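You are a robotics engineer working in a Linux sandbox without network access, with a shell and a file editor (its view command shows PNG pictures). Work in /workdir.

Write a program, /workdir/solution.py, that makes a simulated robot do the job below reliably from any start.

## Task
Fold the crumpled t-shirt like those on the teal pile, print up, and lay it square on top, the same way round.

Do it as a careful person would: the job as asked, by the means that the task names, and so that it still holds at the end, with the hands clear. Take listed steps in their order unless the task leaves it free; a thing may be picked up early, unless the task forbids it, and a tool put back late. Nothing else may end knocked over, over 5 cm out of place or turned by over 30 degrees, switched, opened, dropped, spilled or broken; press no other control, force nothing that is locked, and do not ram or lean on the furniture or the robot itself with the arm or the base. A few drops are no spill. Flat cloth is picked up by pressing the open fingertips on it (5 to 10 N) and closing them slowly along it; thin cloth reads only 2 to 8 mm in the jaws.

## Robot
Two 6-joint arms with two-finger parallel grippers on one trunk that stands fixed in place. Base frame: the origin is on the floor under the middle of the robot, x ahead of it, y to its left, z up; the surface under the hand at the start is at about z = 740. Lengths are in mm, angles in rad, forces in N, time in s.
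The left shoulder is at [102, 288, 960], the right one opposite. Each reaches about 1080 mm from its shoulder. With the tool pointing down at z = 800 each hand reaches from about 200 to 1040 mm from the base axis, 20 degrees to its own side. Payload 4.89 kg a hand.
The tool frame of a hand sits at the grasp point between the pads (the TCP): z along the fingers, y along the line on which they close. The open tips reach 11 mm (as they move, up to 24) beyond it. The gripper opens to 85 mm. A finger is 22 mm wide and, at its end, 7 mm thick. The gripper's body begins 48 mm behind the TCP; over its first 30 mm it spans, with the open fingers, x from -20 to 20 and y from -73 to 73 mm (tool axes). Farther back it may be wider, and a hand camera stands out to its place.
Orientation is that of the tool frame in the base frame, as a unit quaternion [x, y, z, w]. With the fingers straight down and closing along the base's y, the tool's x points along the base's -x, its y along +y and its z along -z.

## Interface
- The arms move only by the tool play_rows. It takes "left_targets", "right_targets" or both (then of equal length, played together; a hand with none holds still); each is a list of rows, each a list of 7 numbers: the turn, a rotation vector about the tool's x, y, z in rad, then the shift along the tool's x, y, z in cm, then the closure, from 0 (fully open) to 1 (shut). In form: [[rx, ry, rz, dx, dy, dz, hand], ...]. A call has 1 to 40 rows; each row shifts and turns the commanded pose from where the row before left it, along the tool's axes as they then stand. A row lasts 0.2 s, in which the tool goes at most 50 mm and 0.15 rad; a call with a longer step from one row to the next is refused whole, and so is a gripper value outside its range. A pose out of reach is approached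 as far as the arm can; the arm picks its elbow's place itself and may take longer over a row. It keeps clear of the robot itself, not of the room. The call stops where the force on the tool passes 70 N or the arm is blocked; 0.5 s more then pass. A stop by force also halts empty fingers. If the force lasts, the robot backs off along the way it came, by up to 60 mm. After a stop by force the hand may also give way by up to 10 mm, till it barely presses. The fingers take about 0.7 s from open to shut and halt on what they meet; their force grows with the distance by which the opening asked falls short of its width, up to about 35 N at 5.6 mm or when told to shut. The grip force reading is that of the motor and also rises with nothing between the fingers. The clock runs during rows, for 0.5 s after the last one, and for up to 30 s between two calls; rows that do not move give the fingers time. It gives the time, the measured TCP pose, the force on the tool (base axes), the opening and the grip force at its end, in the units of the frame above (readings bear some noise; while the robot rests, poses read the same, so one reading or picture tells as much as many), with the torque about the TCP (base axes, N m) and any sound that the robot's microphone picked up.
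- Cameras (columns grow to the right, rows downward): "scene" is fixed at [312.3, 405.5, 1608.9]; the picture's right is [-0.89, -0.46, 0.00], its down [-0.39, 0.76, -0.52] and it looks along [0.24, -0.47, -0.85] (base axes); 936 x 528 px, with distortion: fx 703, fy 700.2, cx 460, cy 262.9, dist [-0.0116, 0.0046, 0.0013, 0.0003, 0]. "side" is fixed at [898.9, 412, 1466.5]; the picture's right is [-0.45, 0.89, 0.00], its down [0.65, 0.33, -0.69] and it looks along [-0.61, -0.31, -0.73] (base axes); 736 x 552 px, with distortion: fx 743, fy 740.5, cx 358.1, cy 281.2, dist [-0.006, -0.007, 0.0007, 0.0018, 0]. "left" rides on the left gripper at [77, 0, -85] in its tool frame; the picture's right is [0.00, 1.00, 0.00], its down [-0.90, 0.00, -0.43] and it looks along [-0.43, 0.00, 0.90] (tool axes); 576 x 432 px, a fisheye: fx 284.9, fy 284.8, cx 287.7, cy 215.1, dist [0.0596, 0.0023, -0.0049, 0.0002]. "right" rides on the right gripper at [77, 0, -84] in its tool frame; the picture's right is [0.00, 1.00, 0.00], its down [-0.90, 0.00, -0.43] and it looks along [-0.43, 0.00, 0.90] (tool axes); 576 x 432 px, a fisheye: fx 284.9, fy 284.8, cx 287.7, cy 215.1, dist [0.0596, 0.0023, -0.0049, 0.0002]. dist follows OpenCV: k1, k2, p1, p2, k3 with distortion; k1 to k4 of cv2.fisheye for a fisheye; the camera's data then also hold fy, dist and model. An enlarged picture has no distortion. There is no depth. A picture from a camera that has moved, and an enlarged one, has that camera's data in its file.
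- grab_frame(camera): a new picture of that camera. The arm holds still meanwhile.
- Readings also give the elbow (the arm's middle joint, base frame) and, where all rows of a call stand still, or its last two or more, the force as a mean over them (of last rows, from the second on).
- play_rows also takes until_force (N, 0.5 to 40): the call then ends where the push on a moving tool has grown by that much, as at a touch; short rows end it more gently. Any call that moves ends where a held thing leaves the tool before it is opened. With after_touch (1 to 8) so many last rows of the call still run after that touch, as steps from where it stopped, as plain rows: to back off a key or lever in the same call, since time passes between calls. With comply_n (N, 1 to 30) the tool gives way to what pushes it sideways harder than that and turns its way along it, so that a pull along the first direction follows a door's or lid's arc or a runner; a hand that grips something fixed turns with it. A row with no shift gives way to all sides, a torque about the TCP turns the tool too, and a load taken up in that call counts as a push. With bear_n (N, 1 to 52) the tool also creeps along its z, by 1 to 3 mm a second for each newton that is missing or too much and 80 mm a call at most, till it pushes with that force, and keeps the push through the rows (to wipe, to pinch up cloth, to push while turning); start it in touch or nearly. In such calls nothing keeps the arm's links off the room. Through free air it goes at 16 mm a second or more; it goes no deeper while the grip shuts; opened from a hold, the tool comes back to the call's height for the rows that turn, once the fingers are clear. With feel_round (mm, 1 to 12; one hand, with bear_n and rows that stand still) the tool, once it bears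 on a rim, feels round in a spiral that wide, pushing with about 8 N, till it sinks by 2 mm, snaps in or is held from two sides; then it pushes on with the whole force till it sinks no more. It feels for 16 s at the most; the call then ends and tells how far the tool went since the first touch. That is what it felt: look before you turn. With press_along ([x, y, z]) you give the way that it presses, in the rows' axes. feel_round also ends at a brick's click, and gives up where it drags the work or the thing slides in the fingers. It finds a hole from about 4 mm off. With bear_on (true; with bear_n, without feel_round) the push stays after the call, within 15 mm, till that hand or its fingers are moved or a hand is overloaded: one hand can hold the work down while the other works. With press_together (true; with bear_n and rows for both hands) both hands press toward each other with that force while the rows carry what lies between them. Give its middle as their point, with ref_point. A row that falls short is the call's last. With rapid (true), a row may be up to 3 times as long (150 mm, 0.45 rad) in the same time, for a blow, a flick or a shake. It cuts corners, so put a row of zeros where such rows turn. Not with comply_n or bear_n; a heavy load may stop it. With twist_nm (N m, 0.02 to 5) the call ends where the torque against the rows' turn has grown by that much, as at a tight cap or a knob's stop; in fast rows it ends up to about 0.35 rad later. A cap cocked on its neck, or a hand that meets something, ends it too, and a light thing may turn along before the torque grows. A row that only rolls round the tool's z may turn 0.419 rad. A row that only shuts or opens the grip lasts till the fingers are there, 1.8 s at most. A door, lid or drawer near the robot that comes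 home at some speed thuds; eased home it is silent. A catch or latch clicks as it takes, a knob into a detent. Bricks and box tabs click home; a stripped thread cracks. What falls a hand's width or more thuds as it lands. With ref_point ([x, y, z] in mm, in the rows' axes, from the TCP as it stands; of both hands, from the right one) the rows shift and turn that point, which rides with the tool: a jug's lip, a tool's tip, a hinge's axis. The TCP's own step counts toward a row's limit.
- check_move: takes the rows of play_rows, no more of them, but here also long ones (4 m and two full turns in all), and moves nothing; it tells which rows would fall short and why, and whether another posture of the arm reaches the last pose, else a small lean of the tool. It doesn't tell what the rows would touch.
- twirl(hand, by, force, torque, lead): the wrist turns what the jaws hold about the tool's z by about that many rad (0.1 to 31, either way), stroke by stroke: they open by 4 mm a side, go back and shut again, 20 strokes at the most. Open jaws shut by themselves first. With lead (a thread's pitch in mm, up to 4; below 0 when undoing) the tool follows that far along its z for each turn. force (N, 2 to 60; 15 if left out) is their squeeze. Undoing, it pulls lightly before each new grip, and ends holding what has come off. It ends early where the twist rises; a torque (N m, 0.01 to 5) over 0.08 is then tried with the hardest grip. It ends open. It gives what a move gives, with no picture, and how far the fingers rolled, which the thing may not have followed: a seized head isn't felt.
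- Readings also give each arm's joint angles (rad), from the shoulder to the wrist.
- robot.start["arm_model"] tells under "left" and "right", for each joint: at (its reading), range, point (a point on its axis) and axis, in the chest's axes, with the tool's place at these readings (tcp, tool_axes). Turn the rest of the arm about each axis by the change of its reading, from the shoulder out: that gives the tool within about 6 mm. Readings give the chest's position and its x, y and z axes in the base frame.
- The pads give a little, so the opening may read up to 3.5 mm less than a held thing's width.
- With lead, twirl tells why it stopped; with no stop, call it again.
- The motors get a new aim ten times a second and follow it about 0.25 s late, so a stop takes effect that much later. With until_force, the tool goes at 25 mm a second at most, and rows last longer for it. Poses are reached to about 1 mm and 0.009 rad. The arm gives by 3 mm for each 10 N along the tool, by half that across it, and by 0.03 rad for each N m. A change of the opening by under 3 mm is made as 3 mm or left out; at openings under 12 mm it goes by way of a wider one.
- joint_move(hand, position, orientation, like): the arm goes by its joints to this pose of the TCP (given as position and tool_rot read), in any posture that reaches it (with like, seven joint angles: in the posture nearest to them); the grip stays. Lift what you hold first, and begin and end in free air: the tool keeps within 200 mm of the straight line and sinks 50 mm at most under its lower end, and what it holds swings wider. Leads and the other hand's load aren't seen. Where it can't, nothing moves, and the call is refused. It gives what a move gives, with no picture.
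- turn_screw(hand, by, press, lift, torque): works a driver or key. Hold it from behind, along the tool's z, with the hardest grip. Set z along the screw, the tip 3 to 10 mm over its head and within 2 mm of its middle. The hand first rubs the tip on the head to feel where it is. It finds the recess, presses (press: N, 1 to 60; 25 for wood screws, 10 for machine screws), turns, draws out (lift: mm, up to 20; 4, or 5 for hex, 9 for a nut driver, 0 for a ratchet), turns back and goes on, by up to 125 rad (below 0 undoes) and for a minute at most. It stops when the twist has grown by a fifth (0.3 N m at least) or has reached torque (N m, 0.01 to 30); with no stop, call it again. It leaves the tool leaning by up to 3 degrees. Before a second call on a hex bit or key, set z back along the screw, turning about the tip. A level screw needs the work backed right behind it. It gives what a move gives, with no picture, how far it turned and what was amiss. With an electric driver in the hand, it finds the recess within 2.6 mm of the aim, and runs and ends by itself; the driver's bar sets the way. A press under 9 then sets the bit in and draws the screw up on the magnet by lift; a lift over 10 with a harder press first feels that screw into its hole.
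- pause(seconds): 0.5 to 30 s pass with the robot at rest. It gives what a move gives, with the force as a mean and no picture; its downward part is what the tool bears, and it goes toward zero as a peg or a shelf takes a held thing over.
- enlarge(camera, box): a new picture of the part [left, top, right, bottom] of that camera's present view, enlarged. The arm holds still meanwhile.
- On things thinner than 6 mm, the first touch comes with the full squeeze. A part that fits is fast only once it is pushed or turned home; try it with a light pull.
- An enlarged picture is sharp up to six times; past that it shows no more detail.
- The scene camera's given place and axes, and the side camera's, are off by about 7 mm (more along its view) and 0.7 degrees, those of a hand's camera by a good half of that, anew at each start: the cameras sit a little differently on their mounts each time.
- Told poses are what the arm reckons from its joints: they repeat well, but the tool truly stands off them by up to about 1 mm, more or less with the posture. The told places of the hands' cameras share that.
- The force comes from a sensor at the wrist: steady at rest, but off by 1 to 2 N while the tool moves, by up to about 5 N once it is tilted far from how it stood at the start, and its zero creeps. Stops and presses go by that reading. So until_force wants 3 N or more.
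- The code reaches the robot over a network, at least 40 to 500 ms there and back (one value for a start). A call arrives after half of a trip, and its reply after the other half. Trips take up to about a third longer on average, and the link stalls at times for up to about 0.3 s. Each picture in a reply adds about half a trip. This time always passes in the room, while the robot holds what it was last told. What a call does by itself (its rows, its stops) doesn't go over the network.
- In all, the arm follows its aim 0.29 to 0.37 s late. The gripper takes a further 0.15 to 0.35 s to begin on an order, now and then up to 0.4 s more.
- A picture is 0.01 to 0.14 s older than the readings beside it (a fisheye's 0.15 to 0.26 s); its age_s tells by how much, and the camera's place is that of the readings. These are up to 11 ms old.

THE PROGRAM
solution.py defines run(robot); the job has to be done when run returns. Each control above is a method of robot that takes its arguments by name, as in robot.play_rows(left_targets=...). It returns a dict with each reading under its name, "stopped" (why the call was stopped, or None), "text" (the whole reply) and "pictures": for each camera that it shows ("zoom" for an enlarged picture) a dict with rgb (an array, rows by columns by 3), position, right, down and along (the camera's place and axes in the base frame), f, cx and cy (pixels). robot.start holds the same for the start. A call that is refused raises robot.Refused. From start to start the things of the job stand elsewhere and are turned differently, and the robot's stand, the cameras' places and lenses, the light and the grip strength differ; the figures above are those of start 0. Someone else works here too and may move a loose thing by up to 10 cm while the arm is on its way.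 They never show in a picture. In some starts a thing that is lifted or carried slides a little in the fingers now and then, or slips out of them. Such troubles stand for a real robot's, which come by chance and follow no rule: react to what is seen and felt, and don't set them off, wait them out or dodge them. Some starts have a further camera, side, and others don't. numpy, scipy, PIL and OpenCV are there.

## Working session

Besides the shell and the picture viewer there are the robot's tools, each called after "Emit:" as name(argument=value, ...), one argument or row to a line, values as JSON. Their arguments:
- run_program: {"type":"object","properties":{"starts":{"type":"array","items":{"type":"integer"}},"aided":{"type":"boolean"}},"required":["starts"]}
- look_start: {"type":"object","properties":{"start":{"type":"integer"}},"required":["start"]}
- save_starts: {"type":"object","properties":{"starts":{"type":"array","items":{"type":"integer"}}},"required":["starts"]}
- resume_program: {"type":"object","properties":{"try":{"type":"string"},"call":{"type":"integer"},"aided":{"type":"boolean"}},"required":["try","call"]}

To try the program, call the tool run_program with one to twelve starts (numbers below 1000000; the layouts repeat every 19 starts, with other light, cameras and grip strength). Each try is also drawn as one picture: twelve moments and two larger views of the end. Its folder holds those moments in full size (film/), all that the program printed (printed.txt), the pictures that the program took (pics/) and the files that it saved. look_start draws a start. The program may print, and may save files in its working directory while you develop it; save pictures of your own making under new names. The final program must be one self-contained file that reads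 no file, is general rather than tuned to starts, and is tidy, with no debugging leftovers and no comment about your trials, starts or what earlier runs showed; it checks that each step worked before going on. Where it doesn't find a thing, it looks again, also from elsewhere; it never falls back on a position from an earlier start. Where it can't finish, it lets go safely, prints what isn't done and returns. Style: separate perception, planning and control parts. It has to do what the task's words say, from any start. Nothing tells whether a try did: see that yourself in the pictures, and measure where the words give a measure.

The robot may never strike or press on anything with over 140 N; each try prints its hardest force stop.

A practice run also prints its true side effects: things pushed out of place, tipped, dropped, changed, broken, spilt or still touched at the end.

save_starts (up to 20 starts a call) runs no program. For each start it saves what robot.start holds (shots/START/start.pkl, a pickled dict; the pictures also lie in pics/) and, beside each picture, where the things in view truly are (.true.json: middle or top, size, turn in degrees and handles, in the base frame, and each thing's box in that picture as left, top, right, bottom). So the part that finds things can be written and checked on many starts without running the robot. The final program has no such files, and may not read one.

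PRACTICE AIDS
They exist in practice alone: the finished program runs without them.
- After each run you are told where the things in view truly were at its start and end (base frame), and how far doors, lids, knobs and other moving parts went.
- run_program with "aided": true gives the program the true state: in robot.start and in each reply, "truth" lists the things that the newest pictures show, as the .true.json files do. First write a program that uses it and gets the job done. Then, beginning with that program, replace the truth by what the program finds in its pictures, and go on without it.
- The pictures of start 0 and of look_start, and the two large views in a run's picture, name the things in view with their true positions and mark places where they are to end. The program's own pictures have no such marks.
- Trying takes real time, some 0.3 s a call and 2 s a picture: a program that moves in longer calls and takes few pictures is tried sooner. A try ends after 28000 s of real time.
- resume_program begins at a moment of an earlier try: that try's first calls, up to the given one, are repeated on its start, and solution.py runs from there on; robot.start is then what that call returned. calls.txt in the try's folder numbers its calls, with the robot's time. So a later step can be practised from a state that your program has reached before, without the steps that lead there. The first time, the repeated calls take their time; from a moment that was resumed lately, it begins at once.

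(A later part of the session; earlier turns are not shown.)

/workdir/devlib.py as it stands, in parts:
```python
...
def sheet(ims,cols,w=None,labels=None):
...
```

```bash
cd /workdir; for d in runs/004_start*; do echo $d $(stat -c '%y' $d/solution.py | cut -c12-19) $(stat -c '%y' $d/printed.txt| cut -c12-19) $(grep -m1 pile $d/printed.txt) $(grep -m1 " pinch " $d/printed.txt | cut -c1-35); done; python3 -c "
from devlib import *
fs=['runs/004_start0/pics/','runs/004_start14/pics/','runs/004_start8/pics/']
ims=[]
for f in fs:
    l=sorted(glob.glob(f+'*.png')); print([os.path.basename(x) for x in l]); ims.append(cv2.imread(l[-3])[::-1,::-1])
cv2.imwrite('v/a.png',sheet(ims,3))
"
```

```text
runs/004_start0 04:29:23 04:39:52 pile [ 502. -374.] None (502, -374) #6 pinch real 370 clk 14.2 stop Non
runs/004_start1 04:29:29 04:37:58 pile [ 652. -624.] [ 652. -624. 769.] (652, -624) #6 pinch real 213 clk 10.4 stop Non
runs/004_start10 04:33:52 04:43:44 pile [ 652. -524.] [ 652. -524. 769.] (652, -524) #6 pinch real 182 clk 9.0 stop None
runs/004_start14 04:34:04 04:40:27 pile [ 552. -924.] [ 552. -924. 769.] (552, -924) #6 pinch real 142 clk 8.3 stop None
runs/004_start2 04:29:29 04:35:01 pile [ 502. -324.] [ 502. -324. 769.] (502, -324) #6 pinch real 168 clk 9.6 stop None
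runs/004_start3 04:34:00 04:36:33 pile [ 452. -324.] None (502, -374) #6 pinch real 119 clk 9.6 stop None
runs/004_start4 04:33:45 04:43:42 pile [ 652. -524.] None (702, -524) #6 pinch real 154 clk 9.1 stop None
runs/004_start5 04:29:23 04:33:09 pile [ 452. -374.] None (452, -374) #6 pinch real 132 clk 9.0 stop None
runs/004_start6 04:29:25 04:36:27 pile [ 652. -424.] [ 652. -424. 769.] (652, -424) #6 pinch real 146 clk 8.5 stop None
runs/004_start7 04:34:10 04:37:40 pile [ 752. -524.] [ 752. -524. 769.] (752, -524) #6 pinch real 121 clk 7.8 stop None
runs/004_start8 04:33:45 04:42:23 pile [ 702. -474.] [ 702. -474. 769.] (702, -474) #6 pinch real 316 clk 13.4 stop Non
runs/004_start9 04:29:29 04:32:52 pile [ 452. -524.] None (452, -524) #6 pinch real 120 clk 8.0 stop None
['000_left.png', '000_right.png', '000_scene.png', '000_side.png', '002_left.png', '003_right.png', '012_left.png', '014_left.png', '015_zoom.png']
['000_left.png', '000_right.png', '000_scene.png', '000_side.png', '002_left.png', '003_right.png', '011_right.png', '013_right.png', '014_zoom.png']
['000_left.png', '000_right.png', '000_scene.png', '000_side.png', '002_left.png', '003_right.png', '012_left.png', '014_left.png', '015_zoom.png']
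```

View /workdir/v/a.png

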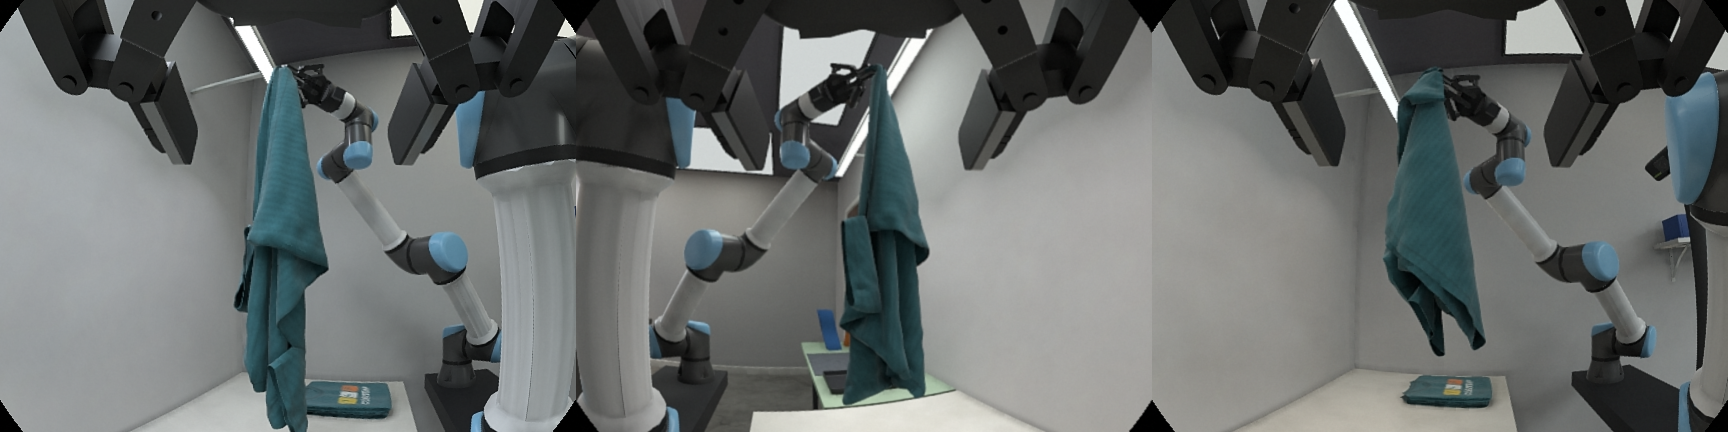

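```bash
mkdir -p /workdir/sim; cd /workdir/sim; cat > jit.py <<'EOF'
"""Tiny Python-subset -> x86-64 compiler (ints and 4-float vectors) for the offline cloth model."""
import ast, inspect, textwrap, struct, mmap, ctypes, numpy as np
IR=[0,1,2,6,7,8,9,10,11]; RSP=4; RBX=3
class C:
    def __init__(s): s.b=bytearray(); s.var={}; s.top=0; s.const=[]; s.lab={}; s.fix=[]; s.nl=0; s.loops=[]
    def modrm(s,reg,rm):
        if isinstance(rm,int): return bytes([0xC0|(reg&7)<<3|rm&7]),0,rm>>3
        base,idx,sc,d=rm; i=4 if idx is None else idx
        return bytes([0x80|(reg&7)<<3|4,{1:0,2:1,4:2,8:3}[sc]<<6|(i&7)<<3|base&7])+struct.pack('<i',d),i>>3,base>>3
    def gp(s,op,reg,rm,W=1,imm=b''):
        m,X,B=s.modrm(reg,rm); s.b+=bytes([0x40|W<<3|(reg>>3)<<2|X<<1|B])+bytes(op)+m+imm
    def vx(s,op,reg,v,rm,pp=0,mm=1,W=0,imm=None):
        m,X,B=s.modrm(reg,rm)
        s.b+=bytes([0xC4,(1-(reg>>3))<<7|(1-X)<<6|(1-B)<<5|mm,W<<7|(15-v)<<3|pp,op])+m+(b'' if imm is None else bytes([imm]))
    def label(s): s.nl+=1; return s.nl
    def here(s,l): s.lab[l]=len(s.b)
    def jmp(s,l,cc=None): s.b+=b'\xE9' if cc is None else bytes([0x0F,0x80|cc]); s.fix.append((len(s.b),l)); s.b+=b'\0'*4
    def slot(s,n,t):
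        if n not in s.var: s.var[n]=(t,(RSP,None,1,s.top)); s.top+=16
        assert s.var[n][0]==t,(n,t); return s.var[n][1]
    def k(s,*v):
        v=tuple(float(x) for x in (v*4 if len(v)==1 else v))
        if v not in s.const: s.const.append(v)
        return (RBX,None,1,16*s.const.index(v))
    def addr(s,e,i,v):
        t,m=s.var[e.value.id]; assert s.ex(e.slice,i,v)=='i'
        if t=='pv': s.gp([0xC1],4,IR[i],imm=b'\4')
        s.gp([0x8B],IR[i+1],m); return t,(IR[i+1],IR[i],1 if t=='pv' else 4,0)
    def vop(s,e,i,v):
        if isinstance(e,ast.Name) and s.var[e.id][0]=='v': return s.var[e.id][1]
        if isinstance(e,ast.Constant): return s.k(e.value)
        assert s.ex(e,i,v)=='v',ast.dump(e); return v
    def perm(s,d,r,imm): s.vx(0x04,d,0,r,1,3,imm=imm)
    def ex(s,e,i,v):
        r=IR[i]
        if isinstance(e,ast.UnaryOp) and isinstance(e.operand,ast.Constant): e=ast.Constant(-e.operand.value)
        if isinstance(e,ast.Constant):
            if isinstance(e.value,int): s.gp([0xC7],0,r,imm=struct.pack('<i',e.value)); return 'i'
            s.vx(0x10,v,0,s.k(e.value)); return 'v'
        if isinstance(e,ast.Name):
            t,m=s.var[e.id]
            s.vx(0x10,v,0,m) if t=='v' else s.gp([0x8B],r,m)
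            return t
        if isinstance(e,ast.Subscript):
            t,m=s.addr(e,i,v)
            if t=='pi': s.gp([0x63],r,m); return 'i'
            s.vx(0x10,v,0,m) if t=='pv' else s.vx(0x18,v,0,m,1,2)
            return 'v'
        if isinstance(e,ast.UnaryOp): assert s.ex(e.operand,i,v)=='v'; s.vx(0x57,v,v,s.k(-0.0,-0.0,-0.0,-1e-45)); return 'v'
        if isinstance(e,ast.BinOp):
            t=s.ex(e.left,i,v); o=type(e.op)
            if t=='i':
                assert s.ex(e.right,i+1,v)=='i',ast.dump(e); s.gp({ast.Add:[3],ast.Sub:[0x2B],ast.Mult:[0x0F,0xAF],ast.BitAnd:[0x23]}[o],r,IR[i+1]); return 'i'
            s.vx({ast.Add:0x58,ast.Sub:0x5C,ast.Mult:0x59,ast.Div:0x5E}[o],v,v,s.vop(e.right,i,v+1)); return 'v'
        f,a=e.func.id,e.args
        if f=='vec': s.vx(0x10,v,0,s.k(*[ast.literal_eval(x) for x in a],0)); return 'v'
        t=s.ex(a[0],i,v)
        if f=='float': s.vx(0x2A,v,v,r,2,W=1); s.perm(v,v,0); return 'v'
        assert t=='v',f
        if f=='int': s.vx(0x2C,r,0,v,2,W=1); return 'i'
        if f=='sqrt': s.vx(0x51,v,0,v)
        elif f=='abs': s.vx(0x57,v+1,v,s.k(-0.0,-0.0,-0.0,-1e-45)); s.vx(0x5F,v,v,v+1)
        elif f in 'xyzw': s.perm(v,v,0x55*'xyzw'.index(f))
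        elif f in('min','max'): s.vx(0x5D if f=='min' else 0x5F,v,v,s.vop(a[1],i,v+1))
        elif f=='dot':
            s.vx(0x59,v,v,s.vop(a[1],i,v+1)); s.perm(v+1,v,0x55); s.perm(v+2,v,0xAA); s.perm(v,v,0); s.vx(0x58,v,v,v+1); s.vx(0x58,v,v,v+2)
        elif f=='cross':
            s.ex(a[1],i,v+1); s.perm(v+2,v,0xC9); s.perm(v+3,v+1,0xC9); s.vx(0x59,v,v,v+3); s.vx(0x59,v+2,v+2,v+1); s.vx(0x5C,v,v,v+2); s.perm(v,v,0xC9)
        else: raise Exception(f)
        return 'v'
    def cond(s,e,no):
        if isinstance(e,ast.BoolOp):
            if isinstance(e.op,ast.And):
                for x in e.values: s.cond(x,no)
            else:
                yes=s.label()
                for x in e.values[:-1]: n=s.label(); s.cond(x,n); s.jmp(yes); s.here(n)
                s.cond(e.values[-1],no); s.here(yes)
            return
        t=s.ex(e.left,0,0); o=type(e.ops[0])
        if t=='i': assert s.ex(e.comparators[0],1,0)=='i'; s.gp([0x3B],IR[0],IR[1]); cc={ast.Lt:0xD,ast.LtE:0xF,ast.Gt:0xE,ast.GtE:0xC,ast.Eq:5,ast.NotEq:4}[o]
        else: s.vx(0x2E,0,0,s.vop(e.comparators[0],0,1)); cc={ast.Lt:3,ast.LtE:7,ast.Gt:6,ast.GtE:2,ast.Eq:5,ast.NotEq:4}[o]
        s.jmp(no,cc)
    def assign(s,t,val):
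        ty=s.ex(val,0,0)
        if isinstance(t,ast.Name):
            m=s.slot(t.id,ty); s.vx(0x11,0,0,m) if ty=='v' else s.gp([0x89],0,m)
        else:
            pt,m=s.addr(t,1,1); assert (pt=='pi')==(ty=='i')
            s.gp([0x89],0,m,W=0) if pt=='pi' else s.vx(0x11,0,0,m,0 if pt=='pv' else 2)
    def block(s,B):
        for e in B:
            if isinstance(e,ast.Assign): s.assign(e.targets[0],e.value)
            elif isinstance(e,ast.AugAssign): s.assign(e.target,ast.BinOp(e.target,e.op,e.value))
            elif isinstance(e,ast.If):
                no,end=s.label(),s.label(); s.cond(e.test,no); s.block(e.body)
                if e.orelse: s.jmp(end)
                s.here(no); s.block(e.orelse); s.here(end)
            elif isinstance(e,(ast.For,ast.While)):
                top,nx,end=s.label(),s.label(),s.label()
                if isinstance(e,ast.For):
                    a=e.iter.args; lim=ast.Name(f'_l{top}'); s.assign(e.target,a[0] if len(a)>1 else ast.Constant(0)); s.assign(lim,a[-1]); test=ast.Compare(e.target,[ast.Lt()],[lim])
                else: test=e.test
                s.here(top); s.cond(test,end); s.loops.append((nx,end)); s.block(e.body); s.loops.pop(); s.here(nx)
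                if isinstance(e,ast.For): s.gp([0xFF],0,s.var[e.target.id][1])
                s.jmp(top); s.here(end)
            elif isinstance(e,ast.Continue): s.jmp(s.loops[-1][0])
            elif isinstance(e,ast.Break): s.jmp(s.loops[-1][1])
            elif isinstance(e,ast.Return): s.ex(e.value,0,0); s.jmp(0)
            else: raise Exception(ast.dump(e))
def jit(fn):
    f=ast.parse(textwrap.dedent(inspect.getsource(fn))).body[0]; c=C(); types=[a.annotation.value for a in f.args.args]
    c.b+=b'\x53\x55\x48\x89\xE5\x48\x81\xEC\x00\x10\0\0\x48\x83\xE4\xC0\x48\x89\xF3'
    for n,(a,t) in enumerate(zip(f.args.args,types)):
        if t=='v': c.vx(0x18,0,0,(7,None,1,8*n),1,2); c.vx(0x11,0,0,c.slot(a.arg,t))
        else: c.gp([0x8B],0,(7,None,1,8*n)); c.gp([0x89],0,c.slot(a.arg,t))
    c.block(f.body); c.here(0); c.b+=b'\x48\x89\xEC\x5D\x5B\xC3'; assert c.top<4000
    for p,l in c.fix: c.b[p:p+4]=struct.pack('<i',c.lab[l]-p-4)
    mem=mmap.mmap(-1,len(c.b),prot=7); mem.write(c.b); K=np.array(c.const or [[0]*4],'f4')
    call=ctypes.CFUNCTYPE(ctypes.c_int64,ctypes.c_char_p,ctypes.c_void_p)(ctypes.addressof(ctypes.c_char.from_buffer(mem)))
    fmt='<'+''.join('f4x' if t=='v' else 'q' for t in types)
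    def g(*a):
        for x,t in zip(a,types):
            if t[0]=='p': assert x.flags.c_contiguous and x.dtype==('i4' if t=='pi' else 'f4'),t
        return call(struct.pack(fmt,*[x.ctypes.data if t[0]=='p' else x for x,t in zip(a,types)]),K.ctypes.data)
    g.mem=mem; return g
EOF
cat > kernels.py <<'EOF'
from jit import jit
@jit
def pairs(P:'pv',U:'pv',W:'pf',n:'i',T:'pi',nt:'i',head:'pi',nxt:'pi',out:'pi',cap:'i',m:'v',near:'v'):
    for i in range(32768): head[i]=-1
    for i in range(n):
        p=P[i]*0.03125+512.0
        h=(int(x(p))&31)*1024+(int(y(p))&31)*32+(int(z(p))&31)
        nxt[i]=head[h]
        head[h]=i
    k=0
    for t in range(nt):
        ia=T[3*t]
        a=P[ia]
        b=P[T[3*t+1]]
        c=P[T[3*t+2]]
        uc=(U[ia]+U[T[3*t+1]]+U[T[3*t+2]])*0.33333
        lo=(min(min(a,b),c)-m)*0.03125+512.0
        hi=(max(max(a,b),c)+m)*0.03125+512.0
        mid=(a+b+c)*0.33333
        r=sqrt(max(max(dot(a-mid,a-mid),dot(b-mid,b-mid)),dot(c-mid,c-mid)))+m*0.6
        r=r*r
        if r>6000.0: continue
        nn=cross(b-a,c-a)
        nn=nn/sqrt(dot(nn,nn)+1e-9)
        for ix in range(int(x(lo)),int(x(hi))+1):
            for iy in range(int(y(lo)),int(y(hi))+1):
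                for iz in range(int(z(lo)),int(z(hi))+1):
                    i=head[(ix&31)*1024+(iy&31)*32+(iz&31)]
                    while i>=0:
                        d=P[i]-mid
                        if dot(d,d)<r and abs(dot(d,nn))<m:
                            e=U[i]-uc
                            if dot(e,e)>near and k<cap and w(U[i])+w(uc)<0.2:
                                out[2*k]=i
                                out[2*k+1]=3*t
                                k+=1
                        i=nxt[i]
    return k
@jit
def step(P:'pv',Q:'pv',V:'pv',N:'pv',W:'pf',n:'i',E:'pi',L:'pv',ne:'i',B:'pi',K:'pv',nb:'i',T:'pi',CP:'pi',nc:'i',BX:'pv',nx:'i',sub:'i',dt:'v',th:'v',mu:'v',kb:'v',drag:'v',damp:'v',visc:'v'):
    g=vec(0,0,-9810)*dt
    idt=1.0/dt
    for s in range(sub):
        for i in range(n):
            p=P[i]
            Q[i]=p
            v=V[i]
            if W[i]>0.0:
                nn=N[i]
                vn=dot(v,nn)
                v=(v+g-nn*(vn*abs(vn)*drag*dt))*(1.0-damp*dt)
            P[i]=p+v*dt
        for e in range(nb):
            i0=B[4*e]
            i1=B[4*e+1]
            i2=B[4*e+2]
            i3=B[4*e+3]
            k=K[e]
            a=P[i0]
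            b=P[i1]
            c=P[i2]
            d=P[i3]
            v=(b-a)*y(k)+(c-a)*z(k)+(d-a)*w(k)
            q=Q[i0]
            v=v*kb+(v-(Q[i1]-q)*y(k)-(Q[i2]-q)*z(k)-(Q[i3]-q)*w(k))*visc
            P[i0]=a-v*x(k)*W[i0]
            P[i1]=b-v*y(k)*W[i1]
            P[i2]=c-v*z(k)*W[i2]
            P[i3]=d-v*w(k)*W[i3]
        for e in range(ne):
            i0=E[2*e]
            i1=E[2*e+1]
            a=P[i0]
            b=P[i1]
            d=b-a
            l=L[e]
            f=1.0-x(l)/sqrt(dot(d,d)+1e-6)
            wa=W[i0]
            wb=W[i1]
            d=d*((max(f,0.0)*y(l)+min(f,0.0)*z(l))/(wa+wb+1e-6))
            P[i0]=a+d*wa
            P[i1]=b-d*wb
        for e in range(nc):
            i=CP[2*e]
            t=CP[2*e+1]
            i0=T[t]
            i1=T[t+1]
            i2=T[t+2]
            a=P[i0]
            e1=P[i1]-a
            e2=P[i2]-a
            d=P[i]-a
            nn=cross(e1,e2)
            n2=1.0/(dot(nn,nn)+1e-3)
            un=nn*sqrt(n2)
            h=dot(d,un)
            if abs(h)>th: continue
            b1=dot(cross(d,e2),nn)*n2
            b2=dot(cross(e1,d),nn)*n2
            b0=1.0-b1-b2
            if min(min(b0,b1),b2)<-0.08: continue
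            q=Q[i]-Q[i0]*b0-Q[i1]*b1-Q[i2]*b2
            if dot(q,un)<0.0:
                un=-un
                h=-h
            pen=min(th-h,max(dot(q,un)-h,0.0)+0.15)
            r=d-e1*b1-e2*b2-q
            r=r-un*dot(r,un)
            r=un*pen-r*min(1.0,mu*pen/sqrt(dot(r,r)+1e-12))
            r=r/(W[i]+b0*b0*W[i0]+b1*b1*W[i1]+b2*b2*W[i2]+1e-3)
            P[i]+=r*W[i]
            P[i0]=a-r*b0*W[i0]
            P[i1]-=r*b1*W[i1]
            P[i2]-=r*b2*W[i2]
        for i in range(n):
            p=P[i]
            q=Q[i]
            if W[i]>0.0:
                for j in range(nx):
                    d=p-min(max(p,BX[3*j]),BX[3*j+1])
                    l=dot(d,d)
                    k=BX[3*j+2]
                    if l<x(k)*x(k):
                        l=sqrt(l)
                        un=(d+vec(0,0,1e-4))/(l+1e-4)
                        pen=min(x(k)-l,2.0)
                        r=p-q
                        r=r-un*dot(r,un)
                        p=p+un*pen-r*min(1.0,y(k)*pen/sqrt(dot(r,r)+1e-12))
                P[i]=p
                v=(p-q)*idt
                V[i]=v*min(1.0,3000.0/sqrt(dot(v,v)+1e-6))
    return 0
@jit
def normals(P:'pv',N:'pv',n:'i',T:'pi',nt:'i'):
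    for i in range(n): N[i]=vec(0,0,1e-6)
    for t in range(nt):
        a=P[T[3*t]]
        nn=cross(P[T[3*t+1]]-a,P[T[3*t+2]]-a)
        for j in range(3): N[T[3*t+j]]+=nn
    for i in range(n): N[i]=N[i]/sqrt(dot(N[i],N[i]))
    return 0
@jit
def raster(S:'pv',A:'pv',A2:'pv',T:'pi',nt:'i',Z:'pf',O:'pv',O2:'pv',I:'pi',wd:'i',ht:'i'):
    for t in range(nt):
        a=S[T[3*t]]
        b=S[T[3*t+1]]
        c=S[T[3*t+2]]
        lo=min(min(a,b),c)
        hi=max(max(a,b),c)
        if x(lo)<-5000.0: continue
        ar=z(cross(b-a,c-a))
        if abs(ar)<1e-6: continue
        for v in range(int(max(y(lo),0.0)),int(min(y(hi)+1.0,float(ht)))):
            for u in range(int(max(x(lo),0.0)),int(min(x(hi)+1.0,float(wd)))):
                d=vec(1,0,0)*float(u)+vec(0,1,0)*float(v)-a
                b1=z(cross(d,c-a))/ar
                b2=z(cross(b-a,d))/ar
                b0=1.0-b1-b2
                if min(min(b0,b1),b2)<0.0: continue
                dz=z(a*b0+b*b1+c*b2)
                k=v*wd+u
                if dz<Z[k]:
                    Z[k]=dz
                    O[k]=A[T[3*t]]*b0+A[T[3*t+1]]*b1+A[T[3*t+2]]*b2
                    O2[k]=A2[T[3*t]]*b0+A2[T[3*t+1]]*b1+A2[T[3*t+2]]*b2
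                    I[k]=2*t
                    if ar>0.0: I[k]=2*t+1
    return 0
EOF
cat > cloth.py <<'EOF'
import numpy as np, cv2
from scipy.spatial import Delaunay
from kernels import *
HALF=[(0,0),(250,0),(250,450),(345,440),(410,600),(230,690),(85,725),(55,705),(0,698)]
def outline(half=None):
    h=np.array(half or HALF,float); return np.vstack([h[1:],(h[1:-1]*[-1,1])[::-1]])
def v4(a): a=np.asarray(a,'f4'); o=np.zeros((len(a),4),'f4'); o[:,:a.shape[1]]=a; return o
class Cloth:
    th=4.5; mu=.45; kb=0.0016; drag=.0015; damp=1.0; visc=.02; dt=.001; mut=.5
    def __init__(s,h=22):
        poly=outline(); pts=[]
        for a,b in zip(poly,np.roll(poly,-1,0)):
            n=max(1,round(np.linalg.norm(b-a)/h)); pts+=[a+(b-a)*k/n for k in range(n)]
        c=poly.astype('f4')
        for j,y in enumerate(np.arange(h*.866,760,h*.866)):
            for x in np.arange(-25,25)*h+(j%2)*h/2:
                if cv2.pointPolygonTest(c,(x,y),True)>h*.55: pts.append((x,y))
        uv=np.array(pts); T=Delaunay(uv).simplices
        T=np.array([t for t in T if cv2.pointPolygonTest(c,tuple(uv[t].mean(0)),True)>1])
        cr=lambda a,b:a[...,0]*b[...,1]-a[...,1]*b[...,0]
        fl=cr(uv[T[:,1]]-uv[T[:,0]],uv[T[:,2]]-uv[T[:,0]])<0; T[fl]=T[fl][:,::-1]
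        ed={}
        for t in T:
            for k in range(3): ed.setdefault(tuple(sorted((t[k],t[(k+1)%3]))),[]).append(t[(k+2)%3])
        rng=np.random.default_rng(0); E=np.array(list(ed)); E=E[rng.permutation(len(E))]; B=np.array([[*e,*o] for e,o in ed.items() if len(o)==2]); B=B[rng.permutation(len(B))]
        K=np.array([np.linalg.svd(np.vstack([(uv[b]-uv[b].mean(0)).T,np.ones(4)]))[2][-1] for b in B])
        s.uv=uv; s.n=len(uv); s.T=np.ascontiguousarray(T,'i4'); s.E=np.ascontiguousarray(E,'i4'); s.B=np.ascontiguousarray(B,'i4'); s.K=v4(K)
        l=np.linalg.norm(uv[E[:,0]]-uv[E[:,1]],axis=1); s.L=v4(np.c_[l,l*0+1,l*0+.03]); s.U=v4(uv); s.h=h
        s.P=v4(uv); s.Q=s.P.copy(); s.V=s.P*0; s.N=s.P*0; s.W=np.ones(s.n,'f4')
        s.head=np.zeros(32768,'i4'); s.nxt=np.zeros(s.n,'i4'); s.CP=np.zeros(80000,'i4'); s.BX=v4(np.zeros((0,3))); s.O=np.array([600,0,740.])
    def boxes(s,bx):
        r=8; s.BX=v4([q for lo,hi,mu in bx for q in (np.array(lo)-s.O+r-s.th/2,np.array(hi)-s.O-r+s.th/2,(r,mu,0))])
    @property
    def X(s): return s.P[:,:3]+s.O
    def frame(s,sub=5):
        normals(s.P,s.N,s.n,s.T,len(s.T)); v=np.abs(s.V).max()
        nc=pairs(s.P,s.U,s.W,s.n,s.T,len(s.T),s.head,s.nxt,s.CP,40000,s.th+1+min(v*sub*s.dt*1.5,9),(s.h*1.25)**2)
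        step(s.P,s.Q,s.V,s.N,s.W,s.n,s.E,s.L,len(s.E),s.B,s.K,len(s.B),s.T,s.CP,nc,s.BX,len(s.BX)//3,sub,s.dt,s.th,s.mu,s.kb,s.drag,s.damp,s.visc)
        return nc
if __name__=='__main__':
    import time
    c=Cloth(); print(c.n); c.boxes([((-2000,-2000,600),(2000,2000,740),.5)])
    c.P[:,2]=1000; c.W[0]=0; t=time.time()
    for i in range(1000): nc=c.frame()
    print(time.time()-t,nc,c.X.min(0),c.X.max(0),np.abs(c.V).max())
    c.W[0]=1; t=time.time()
    for i in range(600): nc=c.frame()
    print(time.time()-t,nc,c.X.min(0),c.X.max(0),np.abs(c.V).max())
EOF
python3 cloth.py
```

```text
1019
2.101320743560791 563 [749.53874207 -46.93094254 794.73778152] [ 907.76611328  108.6064682  1740.        ] 33.123013
1.415837049484253 0 [746.76187134 -92.08139038 742.24999976] [936.9055481  129.0365448  782.35758209] nan
```

```bash
cd /workdir/sim; python3 - <<'EOF'
s=open('jit.py').read()
s=s.replace("s.k(-0.0,-0.0,-0.0,-1e-45)","s.k(-0.0)").replace("v=tuple(float(x) for x in (v*4 if len(v)==1 else v))","v=struct.pack('<4f',*(v*4 if len(v)==1 else v))").replace("K=np.array(c.const or [[0]*4],'f4')","K=np.frombuffer(b''.join(c.const)+bytes(16),'f4').copy()")
open('jit.py','w').write(s)
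EOF
python3 cloth.py; python3 -m cProfile -s tottime cloth.py | head -14; python3 - <<'EOF'
from cloth import *
import time
c=Cloth(); c.boxes([((-2000,-2000,600),(2000,2000,740),.5)]); c.P[:,2]=1000; c.W[0]=0
for i in range(600): nc=c.frame()
s=c;t=time.time()
for i in range(100): pairs(s.P,s.U,s.W,s.n,s.T,len(s.T),s.head,s.nxt,s.CP,40000,7.,(s.h*1.25)**2)
print((time.time()-t)*10,'ms pairs')
EOF
```

```text
1019
1.0403447151184082 563 [749.53874207 -46.93094254 794.73778152] [ 907.76611328  108.6064682  1740.        ] 33.123013
2.2659831047058105 10521 [750.02583313 -75.95721436 742.24999976] [932.25613403 127.46788788 834.34932709] 175.95099
1019
1.0253784656524658 563 [749.53874207 -46.93094254 794.73778152] [ 907.76611328  108.6064682  1740.        ] 33.123013
2.2335665225982666 10521 [750.02583313 -75.95721436 742.24999976] [932.25613403 127.46788788 834.34932709] 175.95099
         837024 function calls (821503 primitive calls) in 3.748 seconds

   Ordered by: internal time

   ncalls  tottime  percall  cumtime  percall filename:lineno(function)
     4800    3.226    0.001    3.245    0.001 jit.py:122(g)
      363    0.031    0.000    0.031    0.000 {built-in method marshal.loads}
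        1    0.031    0.031    0.117    0.117 cloth.py:10(__init__)
    65/62    0.030    0.000    0.033    0.001 {built-in method _imp.create_dynamic}
     2796    0.021    0.000    0.036    0.000 _linalg.py:1689(svd)
    40000    0.013    0.000    0.013    0.000 _internal.py:263(__init__)
0.4142165184020996 ms pairs
```

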